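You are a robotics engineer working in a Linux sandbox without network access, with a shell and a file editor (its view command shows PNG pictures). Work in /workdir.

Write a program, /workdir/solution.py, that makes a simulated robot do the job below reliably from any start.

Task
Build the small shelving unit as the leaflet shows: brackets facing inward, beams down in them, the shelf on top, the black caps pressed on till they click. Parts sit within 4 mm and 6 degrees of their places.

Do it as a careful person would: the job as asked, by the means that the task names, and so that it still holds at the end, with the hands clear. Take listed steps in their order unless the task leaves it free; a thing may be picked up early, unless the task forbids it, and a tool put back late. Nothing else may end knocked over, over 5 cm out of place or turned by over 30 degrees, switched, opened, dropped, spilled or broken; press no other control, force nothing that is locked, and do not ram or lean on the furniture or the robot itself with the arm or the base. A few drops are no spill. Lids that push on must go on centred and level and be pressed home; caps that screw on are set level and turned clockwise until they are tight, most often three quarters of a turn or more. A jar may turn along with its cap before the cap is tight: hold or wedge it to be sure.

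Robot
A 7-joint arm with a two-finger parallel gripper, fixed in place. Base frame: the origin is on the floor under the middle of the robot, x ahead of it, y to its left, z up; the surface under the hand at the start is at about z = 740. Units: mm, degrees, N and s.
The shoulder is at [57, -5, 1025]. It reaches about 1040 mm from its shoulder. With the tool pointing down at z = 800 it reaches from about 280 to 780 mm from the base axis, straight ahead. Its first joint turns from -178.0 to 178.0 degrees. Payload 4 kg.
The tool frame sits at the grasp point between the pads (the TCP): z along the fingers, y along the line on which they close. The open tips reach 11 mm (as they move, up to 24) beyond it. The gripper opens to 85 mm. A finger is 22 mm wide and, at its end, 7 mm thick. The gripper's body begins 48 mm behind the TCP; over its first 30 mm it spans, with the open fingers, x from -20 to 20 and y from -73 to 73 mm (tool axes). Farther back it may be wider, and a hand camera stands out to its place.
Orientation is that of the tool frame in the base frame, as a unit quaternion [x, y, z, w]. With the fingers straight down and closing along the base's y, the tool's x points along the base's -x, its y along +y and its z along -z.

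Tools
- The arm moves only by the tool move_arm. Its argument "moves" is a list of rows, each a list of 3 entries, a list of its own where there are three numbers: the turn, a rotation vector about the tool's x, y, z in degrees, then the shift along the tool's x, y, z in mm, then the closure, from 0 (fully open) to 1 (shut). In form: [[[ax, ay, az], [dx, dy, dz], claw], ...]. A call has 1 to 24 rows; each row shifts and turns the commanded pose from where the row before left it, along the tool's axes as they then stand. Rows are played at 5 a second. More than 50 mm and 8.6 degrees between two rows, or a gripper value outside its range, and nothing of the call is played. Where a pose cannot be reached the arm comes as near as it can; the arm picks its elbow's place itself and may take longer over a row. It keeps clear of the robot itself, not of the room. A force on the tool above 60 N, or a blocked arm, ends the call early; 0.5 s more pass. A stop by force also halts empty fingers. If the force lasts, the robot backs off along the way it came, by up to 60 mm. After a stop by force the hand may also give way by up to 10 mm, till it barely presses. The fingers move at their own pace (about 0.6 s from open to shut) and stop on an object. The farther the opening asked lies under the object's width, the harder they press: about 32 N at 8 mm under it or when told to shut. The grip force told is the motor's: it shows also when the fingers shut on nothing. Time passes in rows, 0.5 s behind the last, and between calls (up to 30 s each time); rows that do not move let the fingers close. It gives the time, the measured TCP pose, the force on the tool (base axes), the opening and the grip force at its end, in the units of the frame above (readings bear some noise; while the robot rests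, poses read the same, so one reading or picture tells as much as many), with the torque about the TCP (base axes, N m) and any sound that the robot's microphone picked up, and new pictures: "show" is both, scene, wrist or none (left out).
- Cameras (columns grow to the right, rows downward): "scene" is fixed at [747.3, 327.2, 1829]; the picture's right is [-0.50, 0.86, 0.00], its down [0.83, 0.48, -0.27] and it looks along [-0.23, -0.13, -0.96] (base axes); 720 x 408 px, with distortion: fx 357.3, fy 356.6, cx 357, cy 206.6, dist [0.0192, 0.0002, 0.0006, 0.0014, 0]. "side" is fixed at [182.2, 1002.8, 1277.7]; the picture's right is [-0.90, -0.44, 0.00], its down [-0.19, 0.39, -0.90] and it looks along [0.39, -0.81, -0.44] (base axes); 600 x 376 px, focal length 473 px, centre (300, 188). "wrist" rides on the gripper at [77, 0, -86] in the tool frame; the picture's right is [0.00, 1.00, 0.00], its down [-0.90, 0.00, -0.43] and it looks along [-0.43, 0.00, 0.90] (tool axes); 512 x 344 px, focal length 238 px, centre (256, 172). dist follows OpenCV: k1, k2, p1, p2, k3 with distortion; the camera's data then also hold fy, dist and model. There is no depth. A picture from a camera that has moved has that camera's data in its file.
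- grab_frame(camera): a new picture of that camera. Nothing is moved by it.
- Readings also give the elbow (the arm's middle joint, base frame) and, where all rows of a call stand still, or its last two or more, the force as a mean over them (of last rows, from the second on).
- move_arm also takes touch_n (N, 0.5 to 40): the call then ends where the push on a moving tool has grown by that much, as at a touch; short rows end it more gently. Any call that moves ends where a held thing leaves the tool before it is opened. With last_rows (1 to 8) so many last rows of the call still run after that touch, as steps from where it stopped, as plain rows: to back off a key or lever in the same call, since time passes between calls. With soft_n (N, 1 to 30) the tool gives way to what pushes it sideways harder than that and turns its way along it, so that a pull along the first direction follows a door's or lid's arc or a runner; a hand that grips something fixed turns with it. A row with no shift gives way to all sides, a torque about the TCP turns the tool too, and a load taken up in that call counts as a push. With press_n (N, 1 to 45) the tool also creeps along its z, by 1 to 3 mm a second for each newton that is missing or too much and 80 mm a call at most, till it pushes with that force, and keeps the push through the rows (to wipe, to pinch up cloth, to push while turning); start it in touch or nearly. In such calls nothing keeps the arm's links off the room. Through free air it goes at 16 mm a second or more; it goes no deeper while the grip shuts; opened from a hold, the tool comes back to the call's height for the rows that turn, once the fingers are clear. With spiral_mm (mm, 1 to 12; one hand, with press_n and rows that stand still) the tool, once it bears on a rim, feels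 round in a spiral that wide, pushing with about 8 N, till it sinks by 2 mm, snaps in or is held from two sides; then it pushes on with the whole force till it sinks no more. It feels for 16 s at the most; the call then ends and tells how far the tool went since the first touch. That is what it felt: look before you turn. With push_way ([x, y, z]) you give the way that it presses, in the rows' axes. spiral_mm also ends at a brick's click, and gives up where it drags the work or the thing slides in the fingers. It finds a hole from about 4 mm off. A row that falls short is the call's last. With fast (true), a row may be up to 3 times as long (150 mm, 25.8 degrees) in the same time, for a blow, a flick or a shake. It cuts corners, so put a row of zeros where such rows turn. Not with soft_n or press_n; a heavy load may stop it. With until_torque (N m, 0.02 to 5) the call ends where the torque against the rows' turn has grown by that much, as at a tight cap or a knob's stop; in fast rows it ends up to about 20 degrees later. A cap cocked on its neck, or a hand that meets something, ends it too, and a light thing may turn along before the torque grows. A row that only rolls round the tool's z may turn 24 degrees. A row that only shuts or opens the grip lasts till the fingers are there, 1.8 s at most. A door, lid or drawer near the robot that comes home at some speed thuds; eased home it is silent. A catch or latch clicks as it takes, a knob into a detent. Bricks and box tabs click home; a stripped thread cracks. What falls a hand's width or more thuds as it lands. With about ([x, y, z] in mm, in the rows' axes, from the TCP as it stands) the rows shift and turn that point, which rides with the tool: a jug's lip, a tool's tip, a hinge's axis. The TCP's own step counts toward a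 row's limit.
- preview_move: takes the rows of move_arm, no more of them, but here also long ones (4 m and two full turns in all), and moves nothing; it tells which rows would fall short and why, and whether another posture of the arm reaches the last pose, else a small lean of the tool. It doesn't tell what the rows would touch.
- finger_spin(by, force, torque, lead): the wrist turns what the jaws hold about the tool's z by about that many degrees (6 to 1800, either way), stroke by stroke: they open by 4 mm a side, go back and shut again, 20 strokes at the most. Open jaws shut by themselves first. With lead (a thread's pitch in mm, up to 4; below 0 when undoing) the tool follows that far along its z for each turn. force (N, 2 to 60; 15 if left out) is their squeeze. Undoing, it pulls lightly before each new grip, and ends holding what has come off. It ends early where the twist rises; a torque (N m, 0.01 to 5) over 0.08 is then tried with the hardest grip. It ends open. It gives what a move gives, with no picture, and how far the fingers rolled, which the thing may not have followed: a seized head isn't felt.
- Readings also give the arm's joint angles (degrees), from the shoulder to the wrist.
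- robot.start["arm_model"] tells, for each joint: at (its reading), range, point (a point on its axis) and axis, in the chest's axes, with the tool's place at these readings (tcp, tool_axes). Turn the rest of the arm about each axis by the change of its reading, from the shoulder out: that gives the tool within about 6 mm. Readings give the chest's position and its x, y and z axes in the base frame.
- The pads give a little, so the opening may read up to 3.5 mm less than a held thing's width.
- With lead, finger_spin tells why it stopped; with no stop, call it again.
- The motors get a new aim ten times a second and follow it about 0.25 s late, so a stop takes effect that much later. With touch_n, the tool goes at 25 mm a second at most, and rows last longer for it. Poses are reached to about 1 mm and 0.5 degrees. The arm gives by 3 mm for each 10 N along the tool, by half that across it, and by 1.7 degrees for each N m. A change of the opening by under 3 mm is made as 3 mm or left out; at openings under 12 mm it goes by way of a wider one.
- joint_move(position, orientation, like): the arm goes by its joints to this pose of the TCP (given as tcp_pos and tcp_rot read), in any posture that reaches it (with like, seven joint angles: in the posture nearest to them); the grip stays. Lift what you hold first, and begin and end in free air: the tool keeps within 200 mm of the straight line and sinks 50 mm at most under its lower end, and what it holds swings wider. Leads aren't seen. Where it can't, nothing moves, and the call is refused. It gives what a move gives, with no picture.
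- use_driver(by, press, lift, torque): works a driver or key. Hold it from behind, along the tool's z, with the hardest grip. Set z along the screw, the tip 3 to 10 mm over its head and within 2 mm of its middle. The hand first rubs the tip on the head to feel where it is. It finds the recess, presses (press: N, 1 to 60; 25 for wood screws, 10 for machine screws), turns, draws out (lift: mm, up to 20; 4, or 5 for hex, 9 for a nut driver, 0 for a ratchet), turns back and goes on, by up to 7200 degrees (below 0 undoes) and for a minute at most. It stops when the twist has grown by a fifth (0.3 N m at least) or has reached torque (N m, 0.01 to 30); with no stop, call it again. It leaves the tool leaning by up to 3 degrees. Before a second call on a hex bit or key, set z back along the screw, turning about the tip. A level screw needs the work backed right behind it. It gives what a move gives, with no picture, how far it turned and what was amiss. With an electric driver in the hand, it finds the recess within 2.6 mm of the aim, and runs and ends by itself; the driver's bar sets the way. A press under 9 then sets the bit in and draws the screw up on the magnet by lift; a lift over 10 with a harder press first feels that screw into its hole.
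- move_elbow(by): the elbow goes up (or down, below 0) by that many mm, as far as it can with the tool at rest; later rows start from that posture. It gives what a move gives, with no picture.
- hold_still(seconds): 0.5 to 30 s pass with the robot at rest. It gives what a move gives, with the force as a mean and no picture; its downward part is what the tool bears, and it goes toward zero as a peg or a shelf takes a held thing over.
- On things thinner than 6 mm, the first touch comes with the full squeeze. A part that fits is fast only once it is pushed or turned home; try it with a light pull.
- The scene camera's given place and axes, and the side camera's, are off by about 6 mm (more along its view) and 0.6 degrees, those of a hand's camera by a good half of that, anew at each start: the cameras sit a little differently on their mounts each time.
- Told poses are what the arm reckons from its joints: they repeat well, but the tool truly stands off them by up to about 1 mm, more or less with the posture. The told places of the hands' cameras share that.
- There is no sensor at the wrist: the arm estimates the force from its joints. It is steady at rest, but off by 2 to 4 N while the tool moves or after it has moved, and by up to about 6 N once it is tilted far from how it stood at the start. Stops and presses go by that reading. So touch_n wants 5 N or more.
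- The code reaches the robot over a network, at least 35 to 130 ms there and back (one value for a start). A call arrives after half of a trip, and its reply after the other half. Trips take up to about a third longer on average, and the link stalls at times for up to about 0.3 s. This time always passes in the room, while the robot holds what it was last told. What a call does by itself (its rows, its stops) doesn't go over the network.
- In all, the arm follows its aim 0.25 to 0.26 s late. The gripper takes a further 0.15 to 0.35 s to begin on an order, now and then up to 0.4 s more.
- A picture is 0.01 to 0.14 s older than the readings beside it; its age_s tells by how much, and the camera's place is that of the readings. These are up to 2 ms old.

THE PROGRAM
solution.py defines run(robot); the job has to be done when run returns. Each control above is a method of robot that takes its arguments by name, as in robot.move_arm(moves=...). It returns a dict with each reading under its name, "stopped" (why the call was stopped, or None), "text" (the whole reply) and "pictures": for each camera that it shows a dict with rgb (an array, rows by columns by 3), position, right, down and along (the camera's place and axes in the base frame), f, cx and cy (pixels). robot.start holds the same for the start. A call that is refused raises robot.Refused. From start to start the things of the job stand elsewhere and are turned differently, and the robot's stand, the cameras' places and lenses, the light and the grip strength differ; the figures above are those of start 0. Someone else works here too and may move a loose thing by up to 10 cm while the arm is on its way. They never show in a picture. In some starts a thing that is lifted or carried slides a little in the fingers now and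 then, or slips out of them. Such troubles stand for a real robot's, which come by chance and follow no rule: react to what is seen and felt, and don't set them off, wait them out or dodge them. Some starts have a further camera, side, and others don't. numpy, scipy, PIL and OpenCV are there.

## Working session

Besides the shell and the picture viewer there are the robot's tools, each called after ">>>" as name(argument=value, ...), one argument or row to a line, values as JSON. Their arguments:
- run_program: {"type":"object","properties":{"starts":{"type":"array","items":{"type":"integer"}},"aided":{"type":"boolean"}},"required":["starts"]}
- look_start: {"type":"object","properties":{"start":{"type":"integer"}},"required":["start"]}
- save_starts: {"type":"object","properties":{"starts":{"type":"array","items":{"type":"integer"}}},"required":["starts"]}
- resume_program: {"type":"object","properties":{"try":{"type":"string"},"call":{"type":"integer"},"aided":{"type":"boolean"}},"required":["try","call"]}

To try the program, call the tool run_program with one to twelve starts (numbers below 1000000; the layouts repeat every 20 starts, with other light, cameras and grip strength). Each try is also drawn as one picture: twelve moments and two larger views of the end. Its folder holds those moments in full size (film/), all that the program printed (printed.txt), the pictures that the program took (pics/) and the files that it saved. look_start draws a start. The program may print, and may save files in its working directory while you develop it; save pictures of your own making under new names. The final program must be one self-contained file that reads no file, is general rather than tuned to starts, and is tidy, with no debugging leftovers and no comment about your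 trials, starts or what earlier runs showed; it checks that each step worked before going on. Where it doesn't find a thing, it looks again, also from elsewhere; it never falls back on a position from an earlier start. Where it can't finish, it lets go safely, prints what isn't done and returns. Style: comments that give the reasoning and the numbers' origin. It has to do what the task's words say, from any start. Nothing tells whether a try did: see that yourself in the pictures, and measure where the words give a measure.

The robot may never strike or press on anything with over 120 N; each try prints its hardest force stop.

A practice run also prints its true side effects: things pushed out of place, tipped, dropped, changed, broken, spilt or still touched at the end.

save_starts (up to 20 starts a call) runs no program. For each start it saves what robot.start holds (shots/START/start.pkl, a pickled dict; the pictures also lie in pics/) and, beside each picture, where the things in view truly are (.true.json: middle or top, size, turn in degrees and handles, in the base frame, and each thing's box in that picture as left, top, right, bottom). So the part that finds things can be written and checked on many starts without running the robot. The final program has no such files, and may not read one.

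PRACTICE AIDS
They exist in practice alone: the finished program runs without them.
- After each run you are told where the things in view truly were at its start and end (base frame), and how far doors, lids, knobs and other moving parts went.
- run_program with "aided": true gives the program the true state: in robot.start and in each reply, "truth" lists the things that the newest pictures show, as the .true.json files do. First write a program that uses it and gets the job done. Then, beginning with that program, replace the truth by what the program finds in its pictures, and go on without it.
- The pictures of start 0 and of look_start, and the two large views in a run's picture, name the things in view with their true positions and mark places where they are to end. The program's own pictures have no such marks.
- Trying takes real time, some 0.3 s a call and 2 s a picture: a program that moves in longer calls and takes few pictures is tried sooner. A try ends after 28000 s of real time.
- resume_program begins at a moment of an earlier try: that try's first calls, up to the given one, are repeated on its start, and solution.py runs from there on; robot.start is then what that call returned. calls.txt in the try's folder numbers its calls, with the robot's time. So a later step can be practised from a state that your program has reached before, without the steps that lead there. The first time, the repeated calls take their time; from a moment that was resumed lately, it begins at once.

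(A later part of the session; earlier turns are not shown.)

```bash
cd /workdir; cat src/80_work*
```

```text
# ---------------------------------------------------------------- the work

TOUCH = 7.  # N; the force reading is off by up to 4 N while the tool moves
PATIENCE = 12  # troubles over any one part
# What must be left alone once a part of each kind is on.  A cap that has clicked would pull its post out.
HOLDS_DOWN = {'post': [], 'long beam': ['post'], 'short beam': ['post'], 'shelf': ['long beam', 'short beam'],
              'cap': ['shelf', 'cap']}
OFFSETS = (0 * X, 0 * X, .8 * Y, -.8 * Y, .8 * X, -.8 * X)  # from a place as it is seen, try by try


def way_in(name):
    """The poses, relative to its place, through which a part is let down from over its entry.
    Beams and shelf have half a mm of play between the posts, and the shelf's lips one around the beams.
    So one end goes in first with 2.5 mm to spare and is then moved over, to make room for the other."""
    def one_end_first(axis, half, rim, depth, away):
        tilt = math.degrees((depth + 4) / (2 * half)) * np.cross(Z, axis)
        return [turned(tilt * share, axis * aside * away + height * Z) for share, aside, height in (
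            (1, 2.5, rim + depth / 2 + 6), (1, 2.5, rim + 2 - depth / 2), (1, -1.5, rim + 2 - depth / 2),
            (0, -1.5, rim - depth), (0, 0, rim - depth))]

    if name == 'shelf':
        return one_end_first(Y, 100, ENTRIES[name] - 2, 7, -1) + one_end_first(X, 70, 5, 3.5, 1)
    if 'beam' in name:
        return one_end_first(X, PARTS[name].shape.boxes[0, 1, 0], ENTRIES[name], 5, -1)
    return []


class Builder:
    """Moves the parts, one at a time."""

    def __init__(self, robot):
        self.bench = Bench(find_board([robot.start['pictures']['scene']])[0])
        self.pilot = Pilot(robot, self.bench)
        self.arm, self.lookout = self.pilot.arm, Lookout(robot, self.pilot)
        self.planner = Planner(self.bench, self.pilot.kinematics)
        self.origin = None  # where the held part was taken from
        self.setbacks = collections.Counter()  # by part and by place

    def _corrected(self, view):
        """The tool stands some tenths of a mm off its aim.  Gives the aim that brings it to a pose near this view's."""
        shift, turn = self.arm.aim[:3, 3] - view.tool[:3, 3], view.tool[:3, :3].T @ self.arm.aim[:3, :3]
        return lambda tool: shifted(tool, shift) @ pose(axes=turn)

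    def _approach(self, part, move, views):
        """Brings the open fingers before the part and takes a last look.  Gives the aim for any pose of the tool."""
        tool = part.pose @ move.grip
        self.arm.set_opening(move.opening)
        self.pilot.go(tool @ pose(-APPROACH * Z), then=[tool, shifted(tool, LIFT * Z)])
        views = views + [self.pilot.picture()]
        self.lookout.confirm(part, views)
        aim = self._corrected(views[-1])
        self.arm.move(aim(part.pose @ move.grip @ pose(-(APPROACH - 10) * Z)))
        return aim

    def push(self, part, move, views):
        """Slides a part aside.  The fingertips may have to pass within a mm of the ground, so they feel for it first."""
        arm, shift = self.arm, (move.target - part.pose)[:3, 3] * [1, 1, 0]
        run_up = RUN_UP * unit(shift)
        grip = inverse(part.pose) @ shifted(part.pose @ move.grip, -run_up)
        aim = self._approach(part, move._replace(grip=grip), views)
        start = aim(part.pose @ grip)
        if arm.move(start, shifted(start, -4.5 * Z), step=4, touch=TOUCH):
            start = shifted(arm.aim, (aim(arm.pose)[2, 3] + .4 - arm.aim[2, 3]) * Z)
        arm.move(start, pressing=True)
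        arm.move(shifted(start, run_up + shift), step=4, touch=12)
        gone = np.clip(np.linalg.norm((arm.aim - start)[:3, 3]) - RUN_UP, 0, None)
        part.pose = shifted(part.pose, gone * unit(shift))
        arm.move(shifted(arm.aim, 2 * Z - run_up), step=5)
        self.pilot.rise(arm.aim[2, 3] + LIFT)

    def take(self, part, move, views):
        """Grips a part and lifts it."""
        pilot, arm = self.pilot, self.arm
        aim = self._approach(part, move, views)
        tool = part.pose @ move.grip
        arm.move(aim(tool), step=5, touch=TOUCH + 1)
        reached = apart(tool, arm.pose)[0] < 3
        if reached:
            arm.fingers(0)
        if not reached or abs(arm.width - move.width) > 3.5:
            self._let_go(move.opening)
            raise Trouble(f'the fingers did not get hold of the {part.name}')
        self.bench.forget(part)
        # The pads centre the part and square it; only its place and turn between them are kept from before.
        pilot.grasp = twist(difference(arm.pose, tool) * [1, 0, 1, 0, 1, 0]) @ inverse(move.grip)
        pilot.held, self.origin, part.pose = part, part.pose, pilot.grasp
        self.lookout.see_held(pilot.picture(), just_taken=True)
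        if arm.move(shifted(arm.aim, LIFT * Z), step=10, touch=25):
            self._lower(move.opening)
            raise Trouble(f'the {part.name} is stuck')
        self.lookout.see_held(pilot.picture())

    def _line_up(self, move, height, offset):
        """Brings the held part over its target by eye.  Gives the target, and the aim for any pose of the part."""
        held, target = self.pilot.held, move.target
        for _ in range(4):
            view = self.pilot.picture()
            self.lookout.see_held(view)
            if move.place:
                nominal = self.bench.base.pose @ PLACES[move.place]
                target = self.lookout.seat(move.place, view) @ pose(offset) @ inverse(nominal) @ move.target
            if not self.planner.still_free(target, held, move.width):
                raise Trouble(f'the {held.name} has slid too far in the fingers')
            corrected, hover = self._corrected(view), shifted(target, height * Z)
            if worst_gap(held.shape, view.tool @ held.pose, hover) < 1.5:
                break
            self.arm.move(corrected(hover @ inverse(held.pose)), touch=15)
        return target, lambda at, grip=inverse(held.pose): corrected(at @ grip)

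    def _let_go(self, opening):
        arm = self.arm
        arm.move(shifted(arm.aim, max(arm.pose[2, 3] - arm.aim[2, 3], 0) * Z), pressing=True)
        arm.fingers(opening)
        self.pilot.held = None
        arm.move(arm.aim @ pose(-APPROACH * Z), step=20)

    def _hover(self, move, height):
        tool = move.target @ inverse(self.pilot.held.pose)
        self.pilot.go(shifted(tool, height * Z), then=[tool, tool @ pose(-APPROACH * Z)])

    def _lower(self, opening):
        """Lets the held part straight down and go.  That is done by touch, so it works even if it cannot be made out."""
        arm, part = self.arm, self.pilot.held
        depth = min(headroom(part, arm.pose @ part.pose, self.bench.solids()), arm.pose[2, 3] - TABLE_HEIGHT)
        arm.move(shifted(arm.aim, -(depth + 1.5) * Z), step=3, touch=TOUCH)
        if arm.width > 4:
            part.pose = arm.pose @ part.pose
            self.bench.loose.append(part)
        self._let_go(opening)

    def set_down(self, move):
        self._hover(move, HOVER)
        with contextlib.suppress(Trouble):
            self._line_up(move, HOVER, 0 * X)
        self._lower(move.release)

    def fit_in(self, move):
        """Lets the held part down into its place.  If it meets a rim, it is tried again a little to one side."""
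        pilot, arm, part = self.pilot, self.arm, self.pilot.held
        height, clicks = ENTRIES[part.name] + HOVER, arm.clicks
        symmetry = inverse(self.bench.base.pose @ PLACES[move.place]) @ move.target
        self._hover(move, height)
        # A long part that lands on one end turns between the pads, and has to be taken anew.
        for _ in range(1 if way_in(part.name) else 5):
            offset = OFFSETS[self.setbacks[move.place] % len(OFFSETS)]
            target, aim = self._line_up(move, height, offset)
            steps = [pose((ENTRIES[part.name] + 12) * Z)] + way_in(part.name)
            # The arm cuts corners, so it stays at each of them for a row.
            path = [aim(target @ inverse(symmetry) @ step @ symmetry) for step in steps for _ in range(2)]
            arm.move(*path, aim(shifted(target, -14 * Z)), step=4, touch=TOUCH)
            self.lookout.see_held(pilot.picture())
            # A cap stops up to 4 mm short of home until it is pressed.
            reached = arm.pose @ part.pose
            short = reached[2, 3] - target[2, 3]
            if short < (5.5 if part.name == 'cap' else 4) and apart(reached, target)[1] < 8:
                break
            self.setbacks[move.place] += 1
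            arm.move(shifted(arm.aim, (height - max(short, 0)) * Z), step=8, touch=20)
        else:
            raise Trouble(f'the {part.name} does not go in')
        if part.name == 'cap':
            self._press_home(clicks, 26)  # the pads hold about 28 N
        part.pose = target
        self.bench.built[move.place] = part
        self._let_go(move.release)
        if part.name != 'cap':
            if not self.lookout.check(move.place, [pilot.picture()]):
                raise Trouble(f'the {part.name} is not in its place')
        elif arm.clicks == clicks:
            self._press_from_above(move.place)

    def _press_home(self, clicks, most):
        """Pushes down by about 3 N a step till there are more than these clicks, or the force is that high."""
        arm = self.arm
        for _ in range(14):
            if arm.clicks > clicks or arm.force[2] > most:
                break
            arm.move(shifted(arm.aim, -2.5 * Z), pressing=True)
        arm.move(shifted(arm.aim, (arm.pose[2, 3] - arm.aim[2, 3]) * Z), pressing=True)

    def _press_from_above(self, place):
        """Presses a cap home with the tips of the shut fingers."""
        arm, cap = self.arm, self.bench.built[place]
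        start, clicks = arm.aim, arm.clicks
        arm.fingers(0)
        tips = corners([[-11, -7, tip_reach(0)], [11, 7, tip_reach(0)]]) @ start[:3, :3].T
        lowest = tips[tips[:, 2] < tips[:, 2].min() + 1].mean(0)
        contact = pose(apply(cap.pose, CAP_HEIGHT / 2 * Z) - lowest, start[:3, :3])
        arm.move(shifted(contact, 20 * Z))
        arm.move(shifted(contact, -6 * Z), step=3, touch=TOUCH)
        self._press_home(clicks, 38)
        arm.move(shifted(contact, 20 * Z), start)
        arm.fingers(FULL_OPENING)
        if arm.clicks == clicks:
            self.bench.loose.append(self.bench.built.pop(place))
            raise Trouble('the cap did not click')

    def handle(self, part, afresh=False):
        """Puts a part in, by way of as many stops as it needs.  With `afresh`, it is only moved to a free spot."""
        for _ in range(8):
            views = self.lookout.inspect(part)
            for place in self.open_places():  # a part that slips just over its place may fall right into it
                if place[0] == part.name != 'cap' and self.lookout.in_place(place, part.pose):
                    self.bench.forget(part)
                    self.bench.built[place] = part
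                    return None
            move = self.planner.plan(part, afresh)
            if not move.release:
                self.push(part, move, views)
                continue
            self.take(part, move, views)
            if move.place:
                return self.fit_in(move)
            self.set_down(move)
            if afresh:
                return None
        raise Trouble(f'the {part.name} does not come to lie as it should')

    def free_hand(self):
        """Puts down whatever is still held, and rises clear of the work."""
        arm, pilot = self.arm, self.pilot
        if pilot.held and arm.width > 4:
            for move in self.planner.parkings(pilot.held, arm.width, self.origin):
                with contextlib.suppress(NoWay):
                    self.set_down(move)
                    break
            else:
                self._lower(arm.width + 10)
        pilot.held = None
        pilot.rise(HIGH + 20)

    def open_places(self):
        return [place for place in PLACES if place not in self.bench.built]

    def step(self):
        """Does the next thing in the leaflet's order."""
        bench, lookout, name = self.bench, self.lookout, self.open_places()[0][0]
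        for zones in (lookout.NEAR, lookout.NEAR + lookout.FAR):
            if lookout.missing(name):
                lookout.survey(zones)
        shut_in = [part for part in bench.loose if not bench.built and not self.setbacks[part] and self.planner.shut_in(part)]
        parts = shut_in or [part for part in bench.loose if part.name == name]
        if not parts:
            raise Trouble(f'no {name} was found')
        part = min(parts, key=lambda part: (self.setbacks[part], apart(part.pose, bench.base.pose)[0]))
        self.setbacks[part] += 1
        if self.setbacks[part] > 4:  # it may have been seen wrongly, or be no part at all
            bench.forget(part)
            return
        self.handle(part, afresh=bool(shut_in))

    def build(self):
        """Builds the unit.  What is built is checked after each trouble, and before the next kind goes onto it."""
        bench, lookout = self.bench, self.lookout
        lookout.locate_base()
        lookout.survey(lookout.NEAR[::2], lookout.overviews[0, 0])
        troubles, checked_for = collections.Counter(), 'post'
        while self.open_places() and troubles[len(bench.built)] < PATIENCE:
            try:
                if checked_for != self.open_places()[0][0]:
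                    self.free_hand()
                    kinds = {kind for kind, _ in bench.built}
                    lookout.audit(kinds.difference(*(HOLDS_DOWN[kind] for kind in kinds)))
                    checked_for = self.open_places()[0][0]
                self.step()
            except Trouble as trouble:
                print(f'Trying anew: {trouble}.')
                troubles[len(bench.built)] += 1
                checked_for = None
        self.free_hand()
        lookout.audit(set(PARTS) - {'long beam'})  # these are hidden by now


def run(robot):
    builder = Builder(robot)
    for stage in (builder.build, builder.free_hand):
        try:
            stage()
        except Trouble as trouble:
            print(f'Stopped: {trouble}.')
    left = collections.Counter(name for name, _ in builder.open_places())
    print('Not done: ' + ', '.join(f'{count} x {name}' for name, count in left.items()) if left else 'The unit is built.')
```

>>> run_program(
  starts=[20,33,34,35,36,38],
  aided=true,
)

```text
start 20: the program ran to its end; ended at 1580 s after 890 calls; force stops 0; side effects: none; picture: runs/021_start20/film.png
truly, at the start (base frame, mm): shelving post middle [614.0, -85.0, 829.0], turned -90.0 degrees; shelving post middle [614.0, -141.0, 829.0], turned -90.0 degrees; shelving post middle [614.0, -197.0, 829.0], turned -90.0 degrees; shelving post middle [614.0, -253.0, 829.0], turned -90.0 degrees; long beam middle [676.0, 18.0, 746.0], turned -91.0 degrees; long beam middle [491.0, -165.0, 760.0], turned -90.0 degrees; short beam middle [445.0, -165.0, 760.0], turned -90.0 degrees; short beam middle [399.0, -165.0, 760.0], turned -90.0 degrees; steel shelf middle [563.0, 380.0, 776.0], turned -90.0 degrees; post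 cap middle [548.0, 544.0, 748.0], turned -152.0 degrees; post cap middle [449.0, 397.0, 757.0], turned 165.0 degrees; post cap middle [363.0, 93.0, 753.0], turned -97.0 degrees; post cap middle [391.0, 363.0, 757.0], turned 32.0 degrees; shelving base middle [513.0, 110.0, 766.0], turned -90.0 degrees; shelving kit board middle [513.0, 110.0, 751.0], turned -90.0 degrees
truly, at the end (base frame, mm): shelving post middle [570.0, 215.0, 837.0], turned -180.0 degrees; shelving post middle [457.0, 215.0, 837.0], turned -90.0 degrees; shelving post middle [570.0, 6.0, 837.0], turned 90.0 degrees; shelving post middle [457.0, 6.0, 837.0], turned 0.0 degrees; long beam middle [575.0, 109.0, 872.0], turned 90.0 degrees; long beam middle [452.0, 110.0, 872.0], turned -90.0 degrees; short beam middle [513.0, 221.0, 872.0], turned 0.0 degrees; short beam middle [513.0, 0.0, 872.0], turned 0.0 degrees; steel shelf middle [513.0, 110.0, 896.0], turned -90.0 degrees; post cap middle [451.0, 0.0, 917.0], turned 0.0 degrees; post cap middle [575.0, 0.0, 917.0], turned -180.0 degrees; post cap middle [575.0, 220.0, 917.0], turned 90.0 degrees; post cap middle [451.0, 221.0, 917.0], turned 180.0 degrees; shelving base middle [513.0, 110.0, 766.0], turned -90.0 degrees; shelving kit board middle [513.0, 110.0, 751.0], turned -90.0 degrees
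Trying anew: the held thing left the tool.
Trying anew: stopped in row 9: the held thing left the tool.
A post is not in its place.
Not done: 1 x post

start 33: the simulator could not run this start; take another

start 34: the simulator could not run this start; take another

start 35: the program ran to its end; ended at 1269 s after 690 calls; force stops 0; side effects: none; picture: runs/021_start35/film.png
truly, at the start (base frame, mm): shelving post middle [664.0, -185.0, 829.0], turned -90.0 degrees; shelving post middle [664.0, -241.0, 829.0], turned -90.0 degrees; shelving post middle [664.0, -297.0, 829.0], turned -90.0 degrees; shelving post middle [664.0, -353.0, 829.0], turned -90.0 degrees; long beam middle [588.0, -265.0, 760.0], turned -90.0 degrees; long beam middle [541.0, -265.0, 760.0], turned -90.0 degrees; short beam middle [480.0, -369.0, 760.0], turned 89.0 degrees; short beam middle [441.0, -212.0, 760.0], turned -8.0 degrees; steel shelf middle [613.0, 280.0, 776.0], turned -90.0 degrees; post cap middle [451.0, 407.0, 757.0], turned 140.0 degrees; post cap middle [452.0, 305.0, 757.0], turned -137.0 degrees; post cap middle [435.0, 39.0, 757.0], turned -101.0 degrees; post cap middle [677.0, 42.0, 757.0], turned 101.0 degrees
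truly, at the end (base frame, mm): shelving post middle [620.0, 115.0, 837.0], turned 180.0 degrees; shelving post middle [507.0, 115.0, 837.0], turned -90.0 degrees; shelving post middle [620.0, -94.0, 837.0], turned 90.0 degrees; shelving post middle [506.0, -94.0, 837.0], turned 0.0 degrees; long beam middle [501.0, 10.0, 872.0], turned -90.0 degrees; long beam middle [625.0, 10.0, 872.0], turned -90.0 degrees; short beam middle [563.0, -100.0, 872.0], turned 180.0 degrees; short beam middle [563.0, 120.0, 872.0], turned 0.0 degrees; steel shelf middle [563.0, 10.0, 896.0], turned 90.0 degrees; post cap middle [501.0, 120.0, 917.0], turned 90.0 degrees; post cap middle [501.0, -100.0, 917.0], turned -180.0 degrees; post cap middle [625.0, 120.0, 917.0], turned 179.0 degrees; post cap middle [625.0, -100.0, 917.0], turned 0.0 degrees; shelving base middle [563.0, 10.0, 766.0], turned -90.0 degrees; shelving kit board middle [563.0, 10.0, 751.0], turned -90.0 degrees; shelving leaflet middle [866.0, 224.0, 873.0], turned -86.0 degrees
Trying anew: the fingers did not get hold of the cap.
Trying anew: the cap is not where it was.
A post is not in its place.
Not done: 1 x post

start 36: the program ran to its end; ended at 1065 s after 661 calls; force stops 0; side effects: none; picture: runs/021_start36/film.png
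truly, at the start (base frame, mm): shelving post middle [664.0, -185.0, 829.0], turned -90.0 degrees; shelving post middle [664.0, -241.0, 829.0], turned -90.0 degrees; shelving post middle [664.0, -297.0, 829.0], turned -90.0 degrees; shelving post middle [664.0, -353.0, 829.0], turned -90.0 degrees; long beam middle [588.0, -265.0, 760.0], turned -90.0 degrees; long beam middle [541.0, -265.0, 760.0], turned -90.0 degrees; short beam middle [711.0, -101.0, 759.0], turned -133.0 degrees; short beam middle [437.0, -215.0, 760.0], turned -162.0 degrees; steel shelf middle [613.0, 280.0, 776.0], turned -90.0 degrees; post cap middle [574.0, 416.0, 755.0], turned 33.0 degrees; post cap middle [469.0, 296.0, 757.0], turned 91.0 degrees; post cap middle [417.0, 66.0, 755.0], turned -38.0 degrees; post cap middle [675.0, 126.0, 757.0], turned -116.0 degrees; shelving base middle [563.0, 10.0, 766.0], turned -90.0 degrees; shelving kit board middle [563.0, 10.0, 751.0], turned -90.0 degrees
truly, at the end (base frame, mm): shelving post middle [619.0, 115.0, 837.0], turned 180.0 degrees; shelving post middle [507.0, 115.0, 837.0], turned -90.0 degrees; shelving post middle [620.0, -94.0, 837.0], turned 90.0 degrees; shelving post middle [506.0, -94.0, 837.0], turned 0.0 degrees; long beam middle [501.0, 10.0, 872.0], turned -90.0 degrees; long beam middle [625.0, 10.0, 872.0], turned -90.0 degrees; short beam middle [563.0, 120.0, 872.0], turned 0.0 degrees; short beam middle [563.0, -99.0, 872.0], turned 180.0 degrees; steel shelf middle [563.0, 11.0, 896.0], turned 90.0 degrees; post cap middle [501.0, -100.0, 917.0], turned -1.0 degrees; post cap middle [625.0, -99.0, 917.0], turned 89.0 degrees; post cap middle [625.0, 120.0, 917.0], turned 180.0 degrees; post cap middle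 [501.0, 120.0, 917.0], turned 90.0 degrees; shelving base middle [563.0, 10.0, 766.0], turned -90.0 degrees; shelving kit board middle [563.0, 10.0, 751.0], turned -90.0 degrees; shelving leaflet middle [887.0, 330.0, 873.0], turned -74.0 degrees
truly, parts that move: gift box right side turns from 90 (shut) to 0 (open) degrees: 0 at the start, 0 to 0 on the way, 0 at the end; gift box right back ear turns from 90 (shut) to 0 (open) degrees: 0 at the start, 0 to 0 on the way, 0 at the end
A post is not in its place.
A post is not in its place.
Not done: 2 x post

start 38: the program ran to its end; ended at 1687 s after 990 calls; force stops 0; side effects: none; picture: runs/021_start38/film.png
truly, at the start (base frame, mm): shelving post middle [714.0, -85.0, 829.0], turned -90.0 degrees; shelving post middle [714.0, -141.0, 829.0], turned -90.0 degrees; shelving post middle [714.0, -197.0, 829.0], turned -90.0 degrees; shelving post middle [714.0, -253.0, 829.0], turned -90.0 degrees; long beam middle [638.0, -165.0, 760.0], turned -90.0 degrees; long beam middle [591.0, -165.0, 760.0], turned -90.0 degrees; short beam middle [512.0, -260.0, 760.0], turned 141.0 degrees; short beam middle [464.0, 45.0, 759.0], turned 28.0 degrees; steel shelf middle [663.0, 380.0, 776.0], turned -90.0 degrees; post cap middle [588.0, 545.0, 748.0], turned -114.0 degrees; post cap middle [508.0, 538.0, 748.0], turned -10.0 degrees; post cap middle [545.0, 348.0, 757.0], turned 92.0 degrees; post cap middle [462.0, 361.0, 753.0], turned -88.0 degrees; shelving base middle [613.0, 110.0, 766.0], turned -90.0 degrees; shelving kit board middle [613.0, 110.0, 751.0], turned -90.0 degrees
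truly, at the end (base frame, mm): shelving post middle [669.0, 215.0, 837.0], turned -180.0 degrees; shelving post middle [556.0, 215.0, 837.0], turned -90.0 degrees; shelving post middle [670.0, 6.0, 837.0], turned 90.0 degrees; shelving post middle [557.0, 6.0, 837.0], turned 0.0 degrees; long beam middle [675.0, 110.0, 872.0], turned -90.0 degrees; long beam middle [551.0, 110.0, 872.0], turned -90.0 degrees; short beam middle [613.0, 1.0, 872.0], turned -180.0 degrees; short beam middle [613.0, 220.0, 872.0], turned 0.0 degrees; steel shelf middle [613.0, 110.0, 896.0], turned -90.0 degrees; post cap middle [675.0, 1.0, 917.0], turned 90.0 degrees; post cap middle [551.0, 0.0, 917.0], turned 1.0 degrees; post cap middle [675.0, 221.0, 917.0], turned 90.0 degrees; post cap middle [551.0, 220.0, 917.0], turned -90.0 degrees; shelving base middle [613.0, 110.0, 766.0], turned -90.0 degrees; shelving kit board middle [613.0, 110.0, 751.0], turned -90.0 degrees
truly, parts that move: gift box right side turns from 90 (shut) to 0 (open) degrees: 0 at the start, 0 to 0 on the way, 0 at the end; gift box lid turns from 90 (shut) to 0 (open) degrees: 0 at the start, 0 to 0 on the way, 0 at the end; gift box back wall turns from 90 (shut) to 0 (open) degrees: -0 at the start, -0 to -0 on the way, -0 at the end; gift box lid flap turns from 90 (shut) to 0 (open) degrees: 0 at the start, 0 to 0 on the way, 0 at the end; gift box right front ear turns from 90 (shut) to 0 (open) degrees: -0 at the start, -0 to -0 on the way, -0 at the end; gift box right lid wing turns from 90 (shut) to 0 (open) degrees: 0 at the start, 0 to 0 on the way, 0 at the end; gift box right back ear turns from 90 (shut) to 0 (open) degrees: 0 at the start, 0 to 0 on the way, 0 at the end
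Trying anew: the post does not go in.
Trying anew: the long beam does not go in.
Trying anew: the long beam does not go in.
Trying anew: stopped in row 12: the held thing left the tool.
A post is not in its place.
Not done: 1 x post
```

```bash
cd /workdir; cat src/70_lookout*; tail -n 25 runs/021_start36/log.txt | cut -c1-200; ls runs | tail
```

```text
# ---------------------------------------------------------------- keeping track of things

HIGH = TABLE_HEIGHT + 245  # the hand passes 55 mm over the tallest thing there can be, a capped post
LOW = TABLE_HEIGHT + 65  # ... and over whatever lies flat


def outline(thing):
    return apply(thing.pose, thing.shape.corners[:8])


def worst_gap(shape, first, second):
    """How far a shape's corners lie apart between two poses, at the most."""
    return np.linalg.norm(apply(first, shape.corners[:8]) - apply(second, shape.corners[:8]), axis=1).max()


def hollowness(cap, side, view, others):
    """How deep a dark band a view shows across the cap's face toward `side` z; None if it shows too little of it.
    The open face's inner walls make one of over .35 (in the logarithm); a closed face has none over .16."""
    middle = apply(cap.pose, side * CAP_HEIGHT / 2 * Z)
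    slant = unit(view.eye[:3, 3] - middle) @ cap.pose[:3, 2] * side
    steps = np.linspace(-10.5, 10.5, 43)
    grid = np.stack(np.broadcast_arrays(steps[:, None], steps, side * CAP_HEIGHT / 2), -1)
    points = apply(cap.pose, grid.reshape(-1, 3))
    pixels = view.pixels(points)
    shown = view.camera.free(view.sight, pixels) & ~others.hide(view.eye[:3, 3], points)
    if slant < .5 or shown.mean() < .9:
        return None
    patch = np.log(sample(view.rgb.mean(2, dtype=np.float32), pixels.reshape(43, 43, 2)) + 10)
    profiles = ndimage.gaussian_filter1d([patch[:, 9:-9].mean(1), patch[9:-9].mean(0)], .8)
    brims = np.minimum(np.maximum.accumulate(profiles, 1), np.maximum.accumulate(profiles[:, ::-1], 1)[:, ::-1])
    return (brims - profiles).max(1).mean()


class Lookout:
    """Keeps the bench's record of things true, by looking."""

    # The board's thirds, and what lies around them: (x, y) of their middles.
    NEAR = [(0, -300), (0, 0), (0, 300)]
    FAR = [(220, -330), (220, -50), (-120, -460), (-120, 0), (-120, 420)]

    def __init__(self, robot, pilot):
        self.robot, self.pilot, self.bench = robot, pilot, pilot.bench
        self.overviews = collections.defaultdict(list)  # by zone

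    def locate_base(self):
        """Finds the base from the board's rough place, and calibrates the camera on it."""
        pilot, bench = self.pilot, self.bench
        for yaw in (0, 60, -60, 120, -120):
            view = pilot.look(outline(bench.base), 330, without=[bench.base], floor=HIGH, yaws=[yaw])
            # The scene camera tells the place to some 20 mm; a fit finds home from about 10.
            base, share = max((fit(bench.base.at(shifted(bench.base.pose, (x, y, 0))), [view], None,
                                   trust([20, 20, 3, .3, .3, 5]), (9, 6, 4, 3))
                               for x, y in itertools.product(range(-30, 31, 15), repeat=2)), key=lambda entry: entry[1])
            if share > .58:
                break
            bench.lay_out(find_board([self.robot.grab_frame(camera=name)['pictures'][name]
                                      for name in ('scene', 'wrist')])[0])
        else:
            raise Trouble('the base was not found')
        bench.lay_out(base.pose)
        views = [view]
        for yaws in ((-90, -120), (90, 120), (-30, -60), (30, 60)):
            views.append(pilot.look(outline(bench.base), 330, views, [bench.base], HIGH, yaws))
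        bench.lay_out(calibrate(bench.base, views, bench.solids(bench.base))[0].pose)
        balance_colours(bench.base, views)
        self.overviews[0, 0] = views[:]
        # From far, a shift of the camera looks much like a turn; near views tell the two apart.
        middle = apply(bench.base.pose, 85 * Z)
        for yaw in (120, 40, -40, -120):
            pilot.go(pose(middle, tool_axes(heading(middle) + yaw)))
            views.append(pilot.picture())
        bench.lay_out(calibrate(bench.base, views, bench.solids(bench.base))[0].pose)

    def missing(self, name):
        known = [thing for thing in self.bench.things() if thing.name == name]
        return sum(place[0] == name for place in PLACES) - len(known)

    def survey(self, zones, views=()):
        """Looks for the parts whose whereabouts are not known, each time from new viewpoints."""
        views = list(views)
        for zone in zones:
            points = apply(self.bench.board.pose, [(zone[0] + x, zone[1] + y, 20)
                                                   for x in (-180, -60, 60, 180) for y in (-150, 0, 150)])
            earlier = self.overviews[zone]
            for _ in range(3):
                earlier.append(self.pilot.look(points, 380, earlier[-4:], floor=HIGH))
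            views += earlier[-3:]
        for name in ('post', 'shelf', 'long beam', 'short beam', 'cap'):  # large ones first, as they hide the others
            if self.missing(name):
                find_parts(name, self.missing(name), views, self.bench)

    def inspect(self, part):
        """Takes a close look at a part from two sides and updates its pose.  Returns the views."""
        for _ in range(3):
            views, before = [], part.pose
            for _ in range(2):
                distance = {'cap': 150, 'short beam': 170}.get(part.name, 200)
                views.append(self.pilot.look(outline(part), distance, views, [part], LOW))
            longest = before[:3, np.argmax(np.diff(part.shape.boxes[0], axis=0))]
            found, score = best_fit(part, [before] + guesses(part.name, before[:3, 3], longest), views,
                                    self.bench.solids(part))
            if score < .3:
                self.bench.forget(part)
                raise Trouble(f'the {part.name} is not where it was')
            part.pose = found.pose
            if apart(before, part.pose)[0] < 12:  # else it may be partly out of these views
                break
        if part.name == 'cap':
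            part.pose = part.pose @ turned(180 * X * (part.pose[:3, 2] @ before[:3, 2] < 0))  # till seen otherwise
            self._tell_sides(part, views)
        return views

    def _tell_sides(self, cap, views):
        """A cap's outline is the same either way up, so its faces have to tell where it is open."""
        others, vote = self.bench.solids(cap), 0
        for side in (1, -1, 1, 0):
            seen = [(face, hollowness(cap, face, view, others)) for view in views for face in (1, -1)]
            vote = sum(face * np.clip(value - .26, -.2, .2) for face, value in seen if value is not None)
            if abs(vote) > .15 or not side:
                break
            outward = cap.pose[:3, 2] * (np.sign(cap.pose[2, 2]) if abs(cap.pose[2, 2]) > .4 else side)
            views.append(self.pilot.look(outline(cap), 150, views, [cap], LOW, facing=unit(outward + .3 * Z)))
        if vote > 0:
            cap.pose = cap.pose @ turned(180 * X)

    def confirm(self, part, views):
        """Refines a part's pose with a last, near view; trouble if that does not show it there any more."""
        others = self.bench.solids(part)
        found = fit(part, views, others, trust([3, 3, 3, 4, 4, 4]), FINE, resting=True)[0]
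        borne_out, shown = Edges(views[-1], found, 2, others).support().sum(1)
        if shown > 15 and borne_out < .2 * shown:
            raise Trouble(f'the {part.name} has moved')
        flat, tilt = levelled(found.pose)
        part.pose = landed(part, flat, others) if tilt < 3 and levelled(part.pose)[1] < .5 else found.pose

    def see_held(self, view, just_taken=False):
        """Updates how the part sits in the hand.  One view tells little about depth, so the part is taken to sit
        as before, or to have slid straight down; other ways are tried only if these fit badly."""
        pilot, held, others = self.pilot, self.pilot.held, self.bench.solids()
        down = unit(view.tool[2, :3] * [-1, 0, -1])
        plumb = pose(axes=np.c_[np.cross(Y, down), Y, down])  # the tool's frame, turned between the pads to z down
        before = inverse(plumb) @ pilot.grasp
        room = max(headroom(held, view.tool @ pilot.grasp, others), 0)

        def tried(shift, turn, leeway):
            """(Score, pose, motion between the pads) of a fit from that motion, with that leeway in it."""
            start = view.tool @ plumb @ turned(turn * Y, shift) @ before
            prior = trust([*leeway[:3], .15, leeway[3], .2], inverse(before))
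            found, share = fit(Thing(held.name, held.shape, start), [view], others, prior, FINE)  # no tint in the shade
            now = inverse(view.tool) @ found.pose
            motion = difference(np.eye(4), inverse(plumb) @ now @ inverse(before)) * [1, 1, 1, 0, 1, 0]
            sunk = (view.tool @ (pilot.grasp - now))[2, 3] > room + 2.5
            return 0 if sunk else share - min(.008 * np.linalg.norm(motion), .1), now, motion

        def best(entries):
            return max(entries, key=lambda entry: entry[0])

        if just_taken:  # as the camera sees it, the middle between the pads is up to a mm to one side
            found = best([tried(side * Y, 0, (.6, .4, .6, .5)) for side in (0, -.6, .6, -1.2, 1.2)])
            steady = None
        else:
            steady = best([tried(side * Y, 0, (.25, .3, .25, .15)) for side in (0, -.5, .5)])
            slid = [tried(sink * Z, 0, (.25, .3, 4, .15)) for sink in range(0, 37, 3)]
            found = best([steady] + [entry for entry in slid if entry[2][2] > 1.5])
            if found[0] < .45:
                along = before[:3, np.argmax(np.diff(held.shape.boxes[0], axis=0))] * [1, 0, 1]
                shifts = [(across, 0, sink) for across in (-6, 0, 6) for sink in range(-4, 41, 6)]
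                starts = [*itertools.product(shifts, (-24, -12, -5, 0, 5, 12, 24)),
                          *((along * slide, 0) for slide in range(-45, 46, 5))]
                other = best([tried(shift, turn, (2, .3, 3, 5)) for shift, turn in starts])
                found = other if other[0] > found[0] + .15 else found
            if found[0] < .15:
                raise Trouble(f'the {held.name} does not show in the hand')
        held.pose = found[1]
        pilot.grasp = plumb @ twist(found[2] * (np.eye(6)[1] if found is steady else 1)) @ before

    def seat(self, place, view):
        """A place's true pose, from what the view shows of the base or of the posts that are to carry the part."""
        bench, held = self.bench, self.pilot.held

        def refit(thing, prior):
            others = Solids(bench.things(thing) + ([held.at(view.tool @ held.pose)] if held else []))
            return fit(thing, [view], others, prior, FINE)[0].pose

        if place[0] == 'post':
            foot = PLACES[place][:3, 3] * [1, 1, 0]
            socket = refit(Thing('socket', SOCKET, bench.base.pose @ pose(foot)), trust([1, 1, .4, .1, .1, .3]))
            return socket @ pose(-foot) @ PLACES[place]
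        nominal = bench.base.pose @ PLACES[place]
        reach = PARTS[place[0]].shape.boxes[0, 1, :2] + POST_WIDTH
        planned, seen = [], []
        for n in range(4):
            point = apply(inverse(nominal) @ bench.base.pose @ PLACES['post', n], 0 * Z)
            if (abs(point[:2]) < reach).all():  # a post has play in its socket, and sways about its foot
                post = refit(bench.built['post', n], trust([1, 1, .5, .6, .6, 2], pose(-POST_LENGTH / 2 * Z)))
                planned.append(point[0] + 1j * point[1])
                seen.append(apply(inverse(nominal) @ post, -point[2] * Z)[:2] @ [1, 1j])
        planned, seen = np.array(planned), np.array(seen)
        turn = np.angle(((seen - seen.mean()) * planned.conj()).sum(), deg=True) if len(seen) > 1 else 0
        return nominal @ turned(turn * Z, (seen.mean().real, seen.mean().imag, 0))

    def in_place(self, place, at):
        """Whether a part at this pose sits in its place, to three quarters of the 4 mm and 6 degrees allowed."""
        nominal = self.bench.base.pose @ PLACES[place]
        gaps = [apart(nominal @ symmetry, at) for symmetry in SYMMETRIES[place[0]]]
        return any(distance < 3 and angle < 4.5 for distance, angle in gaps)

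    def check(self, place, views):
        """Whether a part sits in its place; if not, it no longer counts as built.
        Seated parts have over half of their edges borne out; with less, the part is inspected."""
        part = self.bench.built[place]
        found, share = fit(part, views, self.bench.solids(part), trust([2, 2, 2, 2, 2, 2]), (6, 4, 2.5, 2))
        if share < .55 or not self.in_place(place, found.pose):
            with contextlib.suppress(Trouble):
                self.inspect(part)
            if place in self.bench.built and not self.in_place(place, part.pose):
                self.bench.loose.append(self.bench.built.pop(place))
        return place in self.bench.built

    def audit(self, kinds):
        """Checks the built parts of these kinds, in views from around the unit."""
        places, views = [place for place in self.bench.built if place[0] in kinds], []
        points = apply(self.bench.base.pose, [(x * (SOCKET_X + 12), y * (SOCKET_Y + 12), z)
                                              for x, y in CORNERS for z in (115, 175)])
        for side in (X, Y, -X, -Y) if places else ():
            with contextlib.suppress(NoWay):
                views.append(self.pilot.look(points, 260, views, self.bench.built.values(), HIGH,
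                                             facing=unit(side + .6 * Z)))
        for place in places:
            if not self.check(place, views):
                print(f'A {place[0]} is not in its place.')


 998.8 #615 v152   seat [0.61] [ 0.7 -0.4  0.   0. ] part [-1.  -0.6 28.2]
 998.8 #616 v152     robot: stopped in row 11: the force on the tool changed by as much as was ask None F [1.2, -0.5, 1.0] w 24.9
1002.8 #618 v153   held 0.79 moved [ 0. -0.  0.  0.  0. -0.] w 24.9 F [ 1.2 -0.3  0.4] | err [-0.7  1.9  0.9] tilt 0 yaw -1.0
1002.8 #618 v153     press from z 936.3
1005.2 #622 v153     robot:  snap F [-0.1, -1.2, 16.0] w 24.9
1006.7 #623 v153     pressed 1 F [ 1.3 -1.5  0.4] z 934.9
1006.7 #623 v153   let go
1010.2 #626 v153 free hand
1010.9 #627 v153 audit
1048.9 #648 v159   ! inspect the post is not where it was
1048.9 #648 v159   ! step CHECK ('post', 0) [0.46 0.69 0.32 0.26] False
1057.5 #654 v161   ! inspect the post is not where it was
1057.5 #654 v161   ! step CHECK ('post', 1) [0.39 0.46 0.31 0.23] False
1057.5 #654 v161   check ('post', 2) [0.7] | err [-1.6  1.2  1. ] tilt 0 yaw 90.0
1057.5 #654 v161   check ('post', 3) [0.63] | err [-1.2  0.4  1. ] tilt 0 yaw 0.0
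1063.8 #660 v163   inspect short beam 0.55 [ -0.6 110.  125. ] x[ 1.    0.01 -0.  ] z[ 0. -0.  1.] | err [-1.8  1.6  3. ] tilt 0 yaw 0.0
1063.8 #660 v163   check ('short beam', 0) [0.52 0.53 0.38 0.34] | err [-1.8  1.6  3. ] tilt 0 yaw 0.0
1063.8 #660 v163   check ('short beam', 1) [0.57] | err [-1.4  0.7  1. ] tilt 0 yaw 180.0
1063.8 #660 v163   check ('shelf', 0) [0.65] | err [-1.6  0.   1. ] tilt 0 yaw 90.0
1063.8 #660 v163   check ('cap', 0) [0.66] | err [-1.9  2.2  1. ] tilt 0 yaw 180.0
1063.8 #660 v163   check ('cap', 1) [0.65] | err [-1.8 -0.   1. ] tilt 0 yaw 90.0
1063.8 #660 v163   check ('cap', 2) [0.63] | err [-1.5  0.7  1. ] tilt 0 yaw 89.0
1063.8 #660 v163   check ('cap', 3) [0.71] | err [-1.3  1.4  1. ] tilt 0 yaw -1.0
1063.8 #660 v163 free hand
1065.3 #661 v163 end cpu 77
020_start44
020_start45
020_start46
020_start48
021_start20
021_start33
021_start34
021_start35
021_start36
021_start38
```

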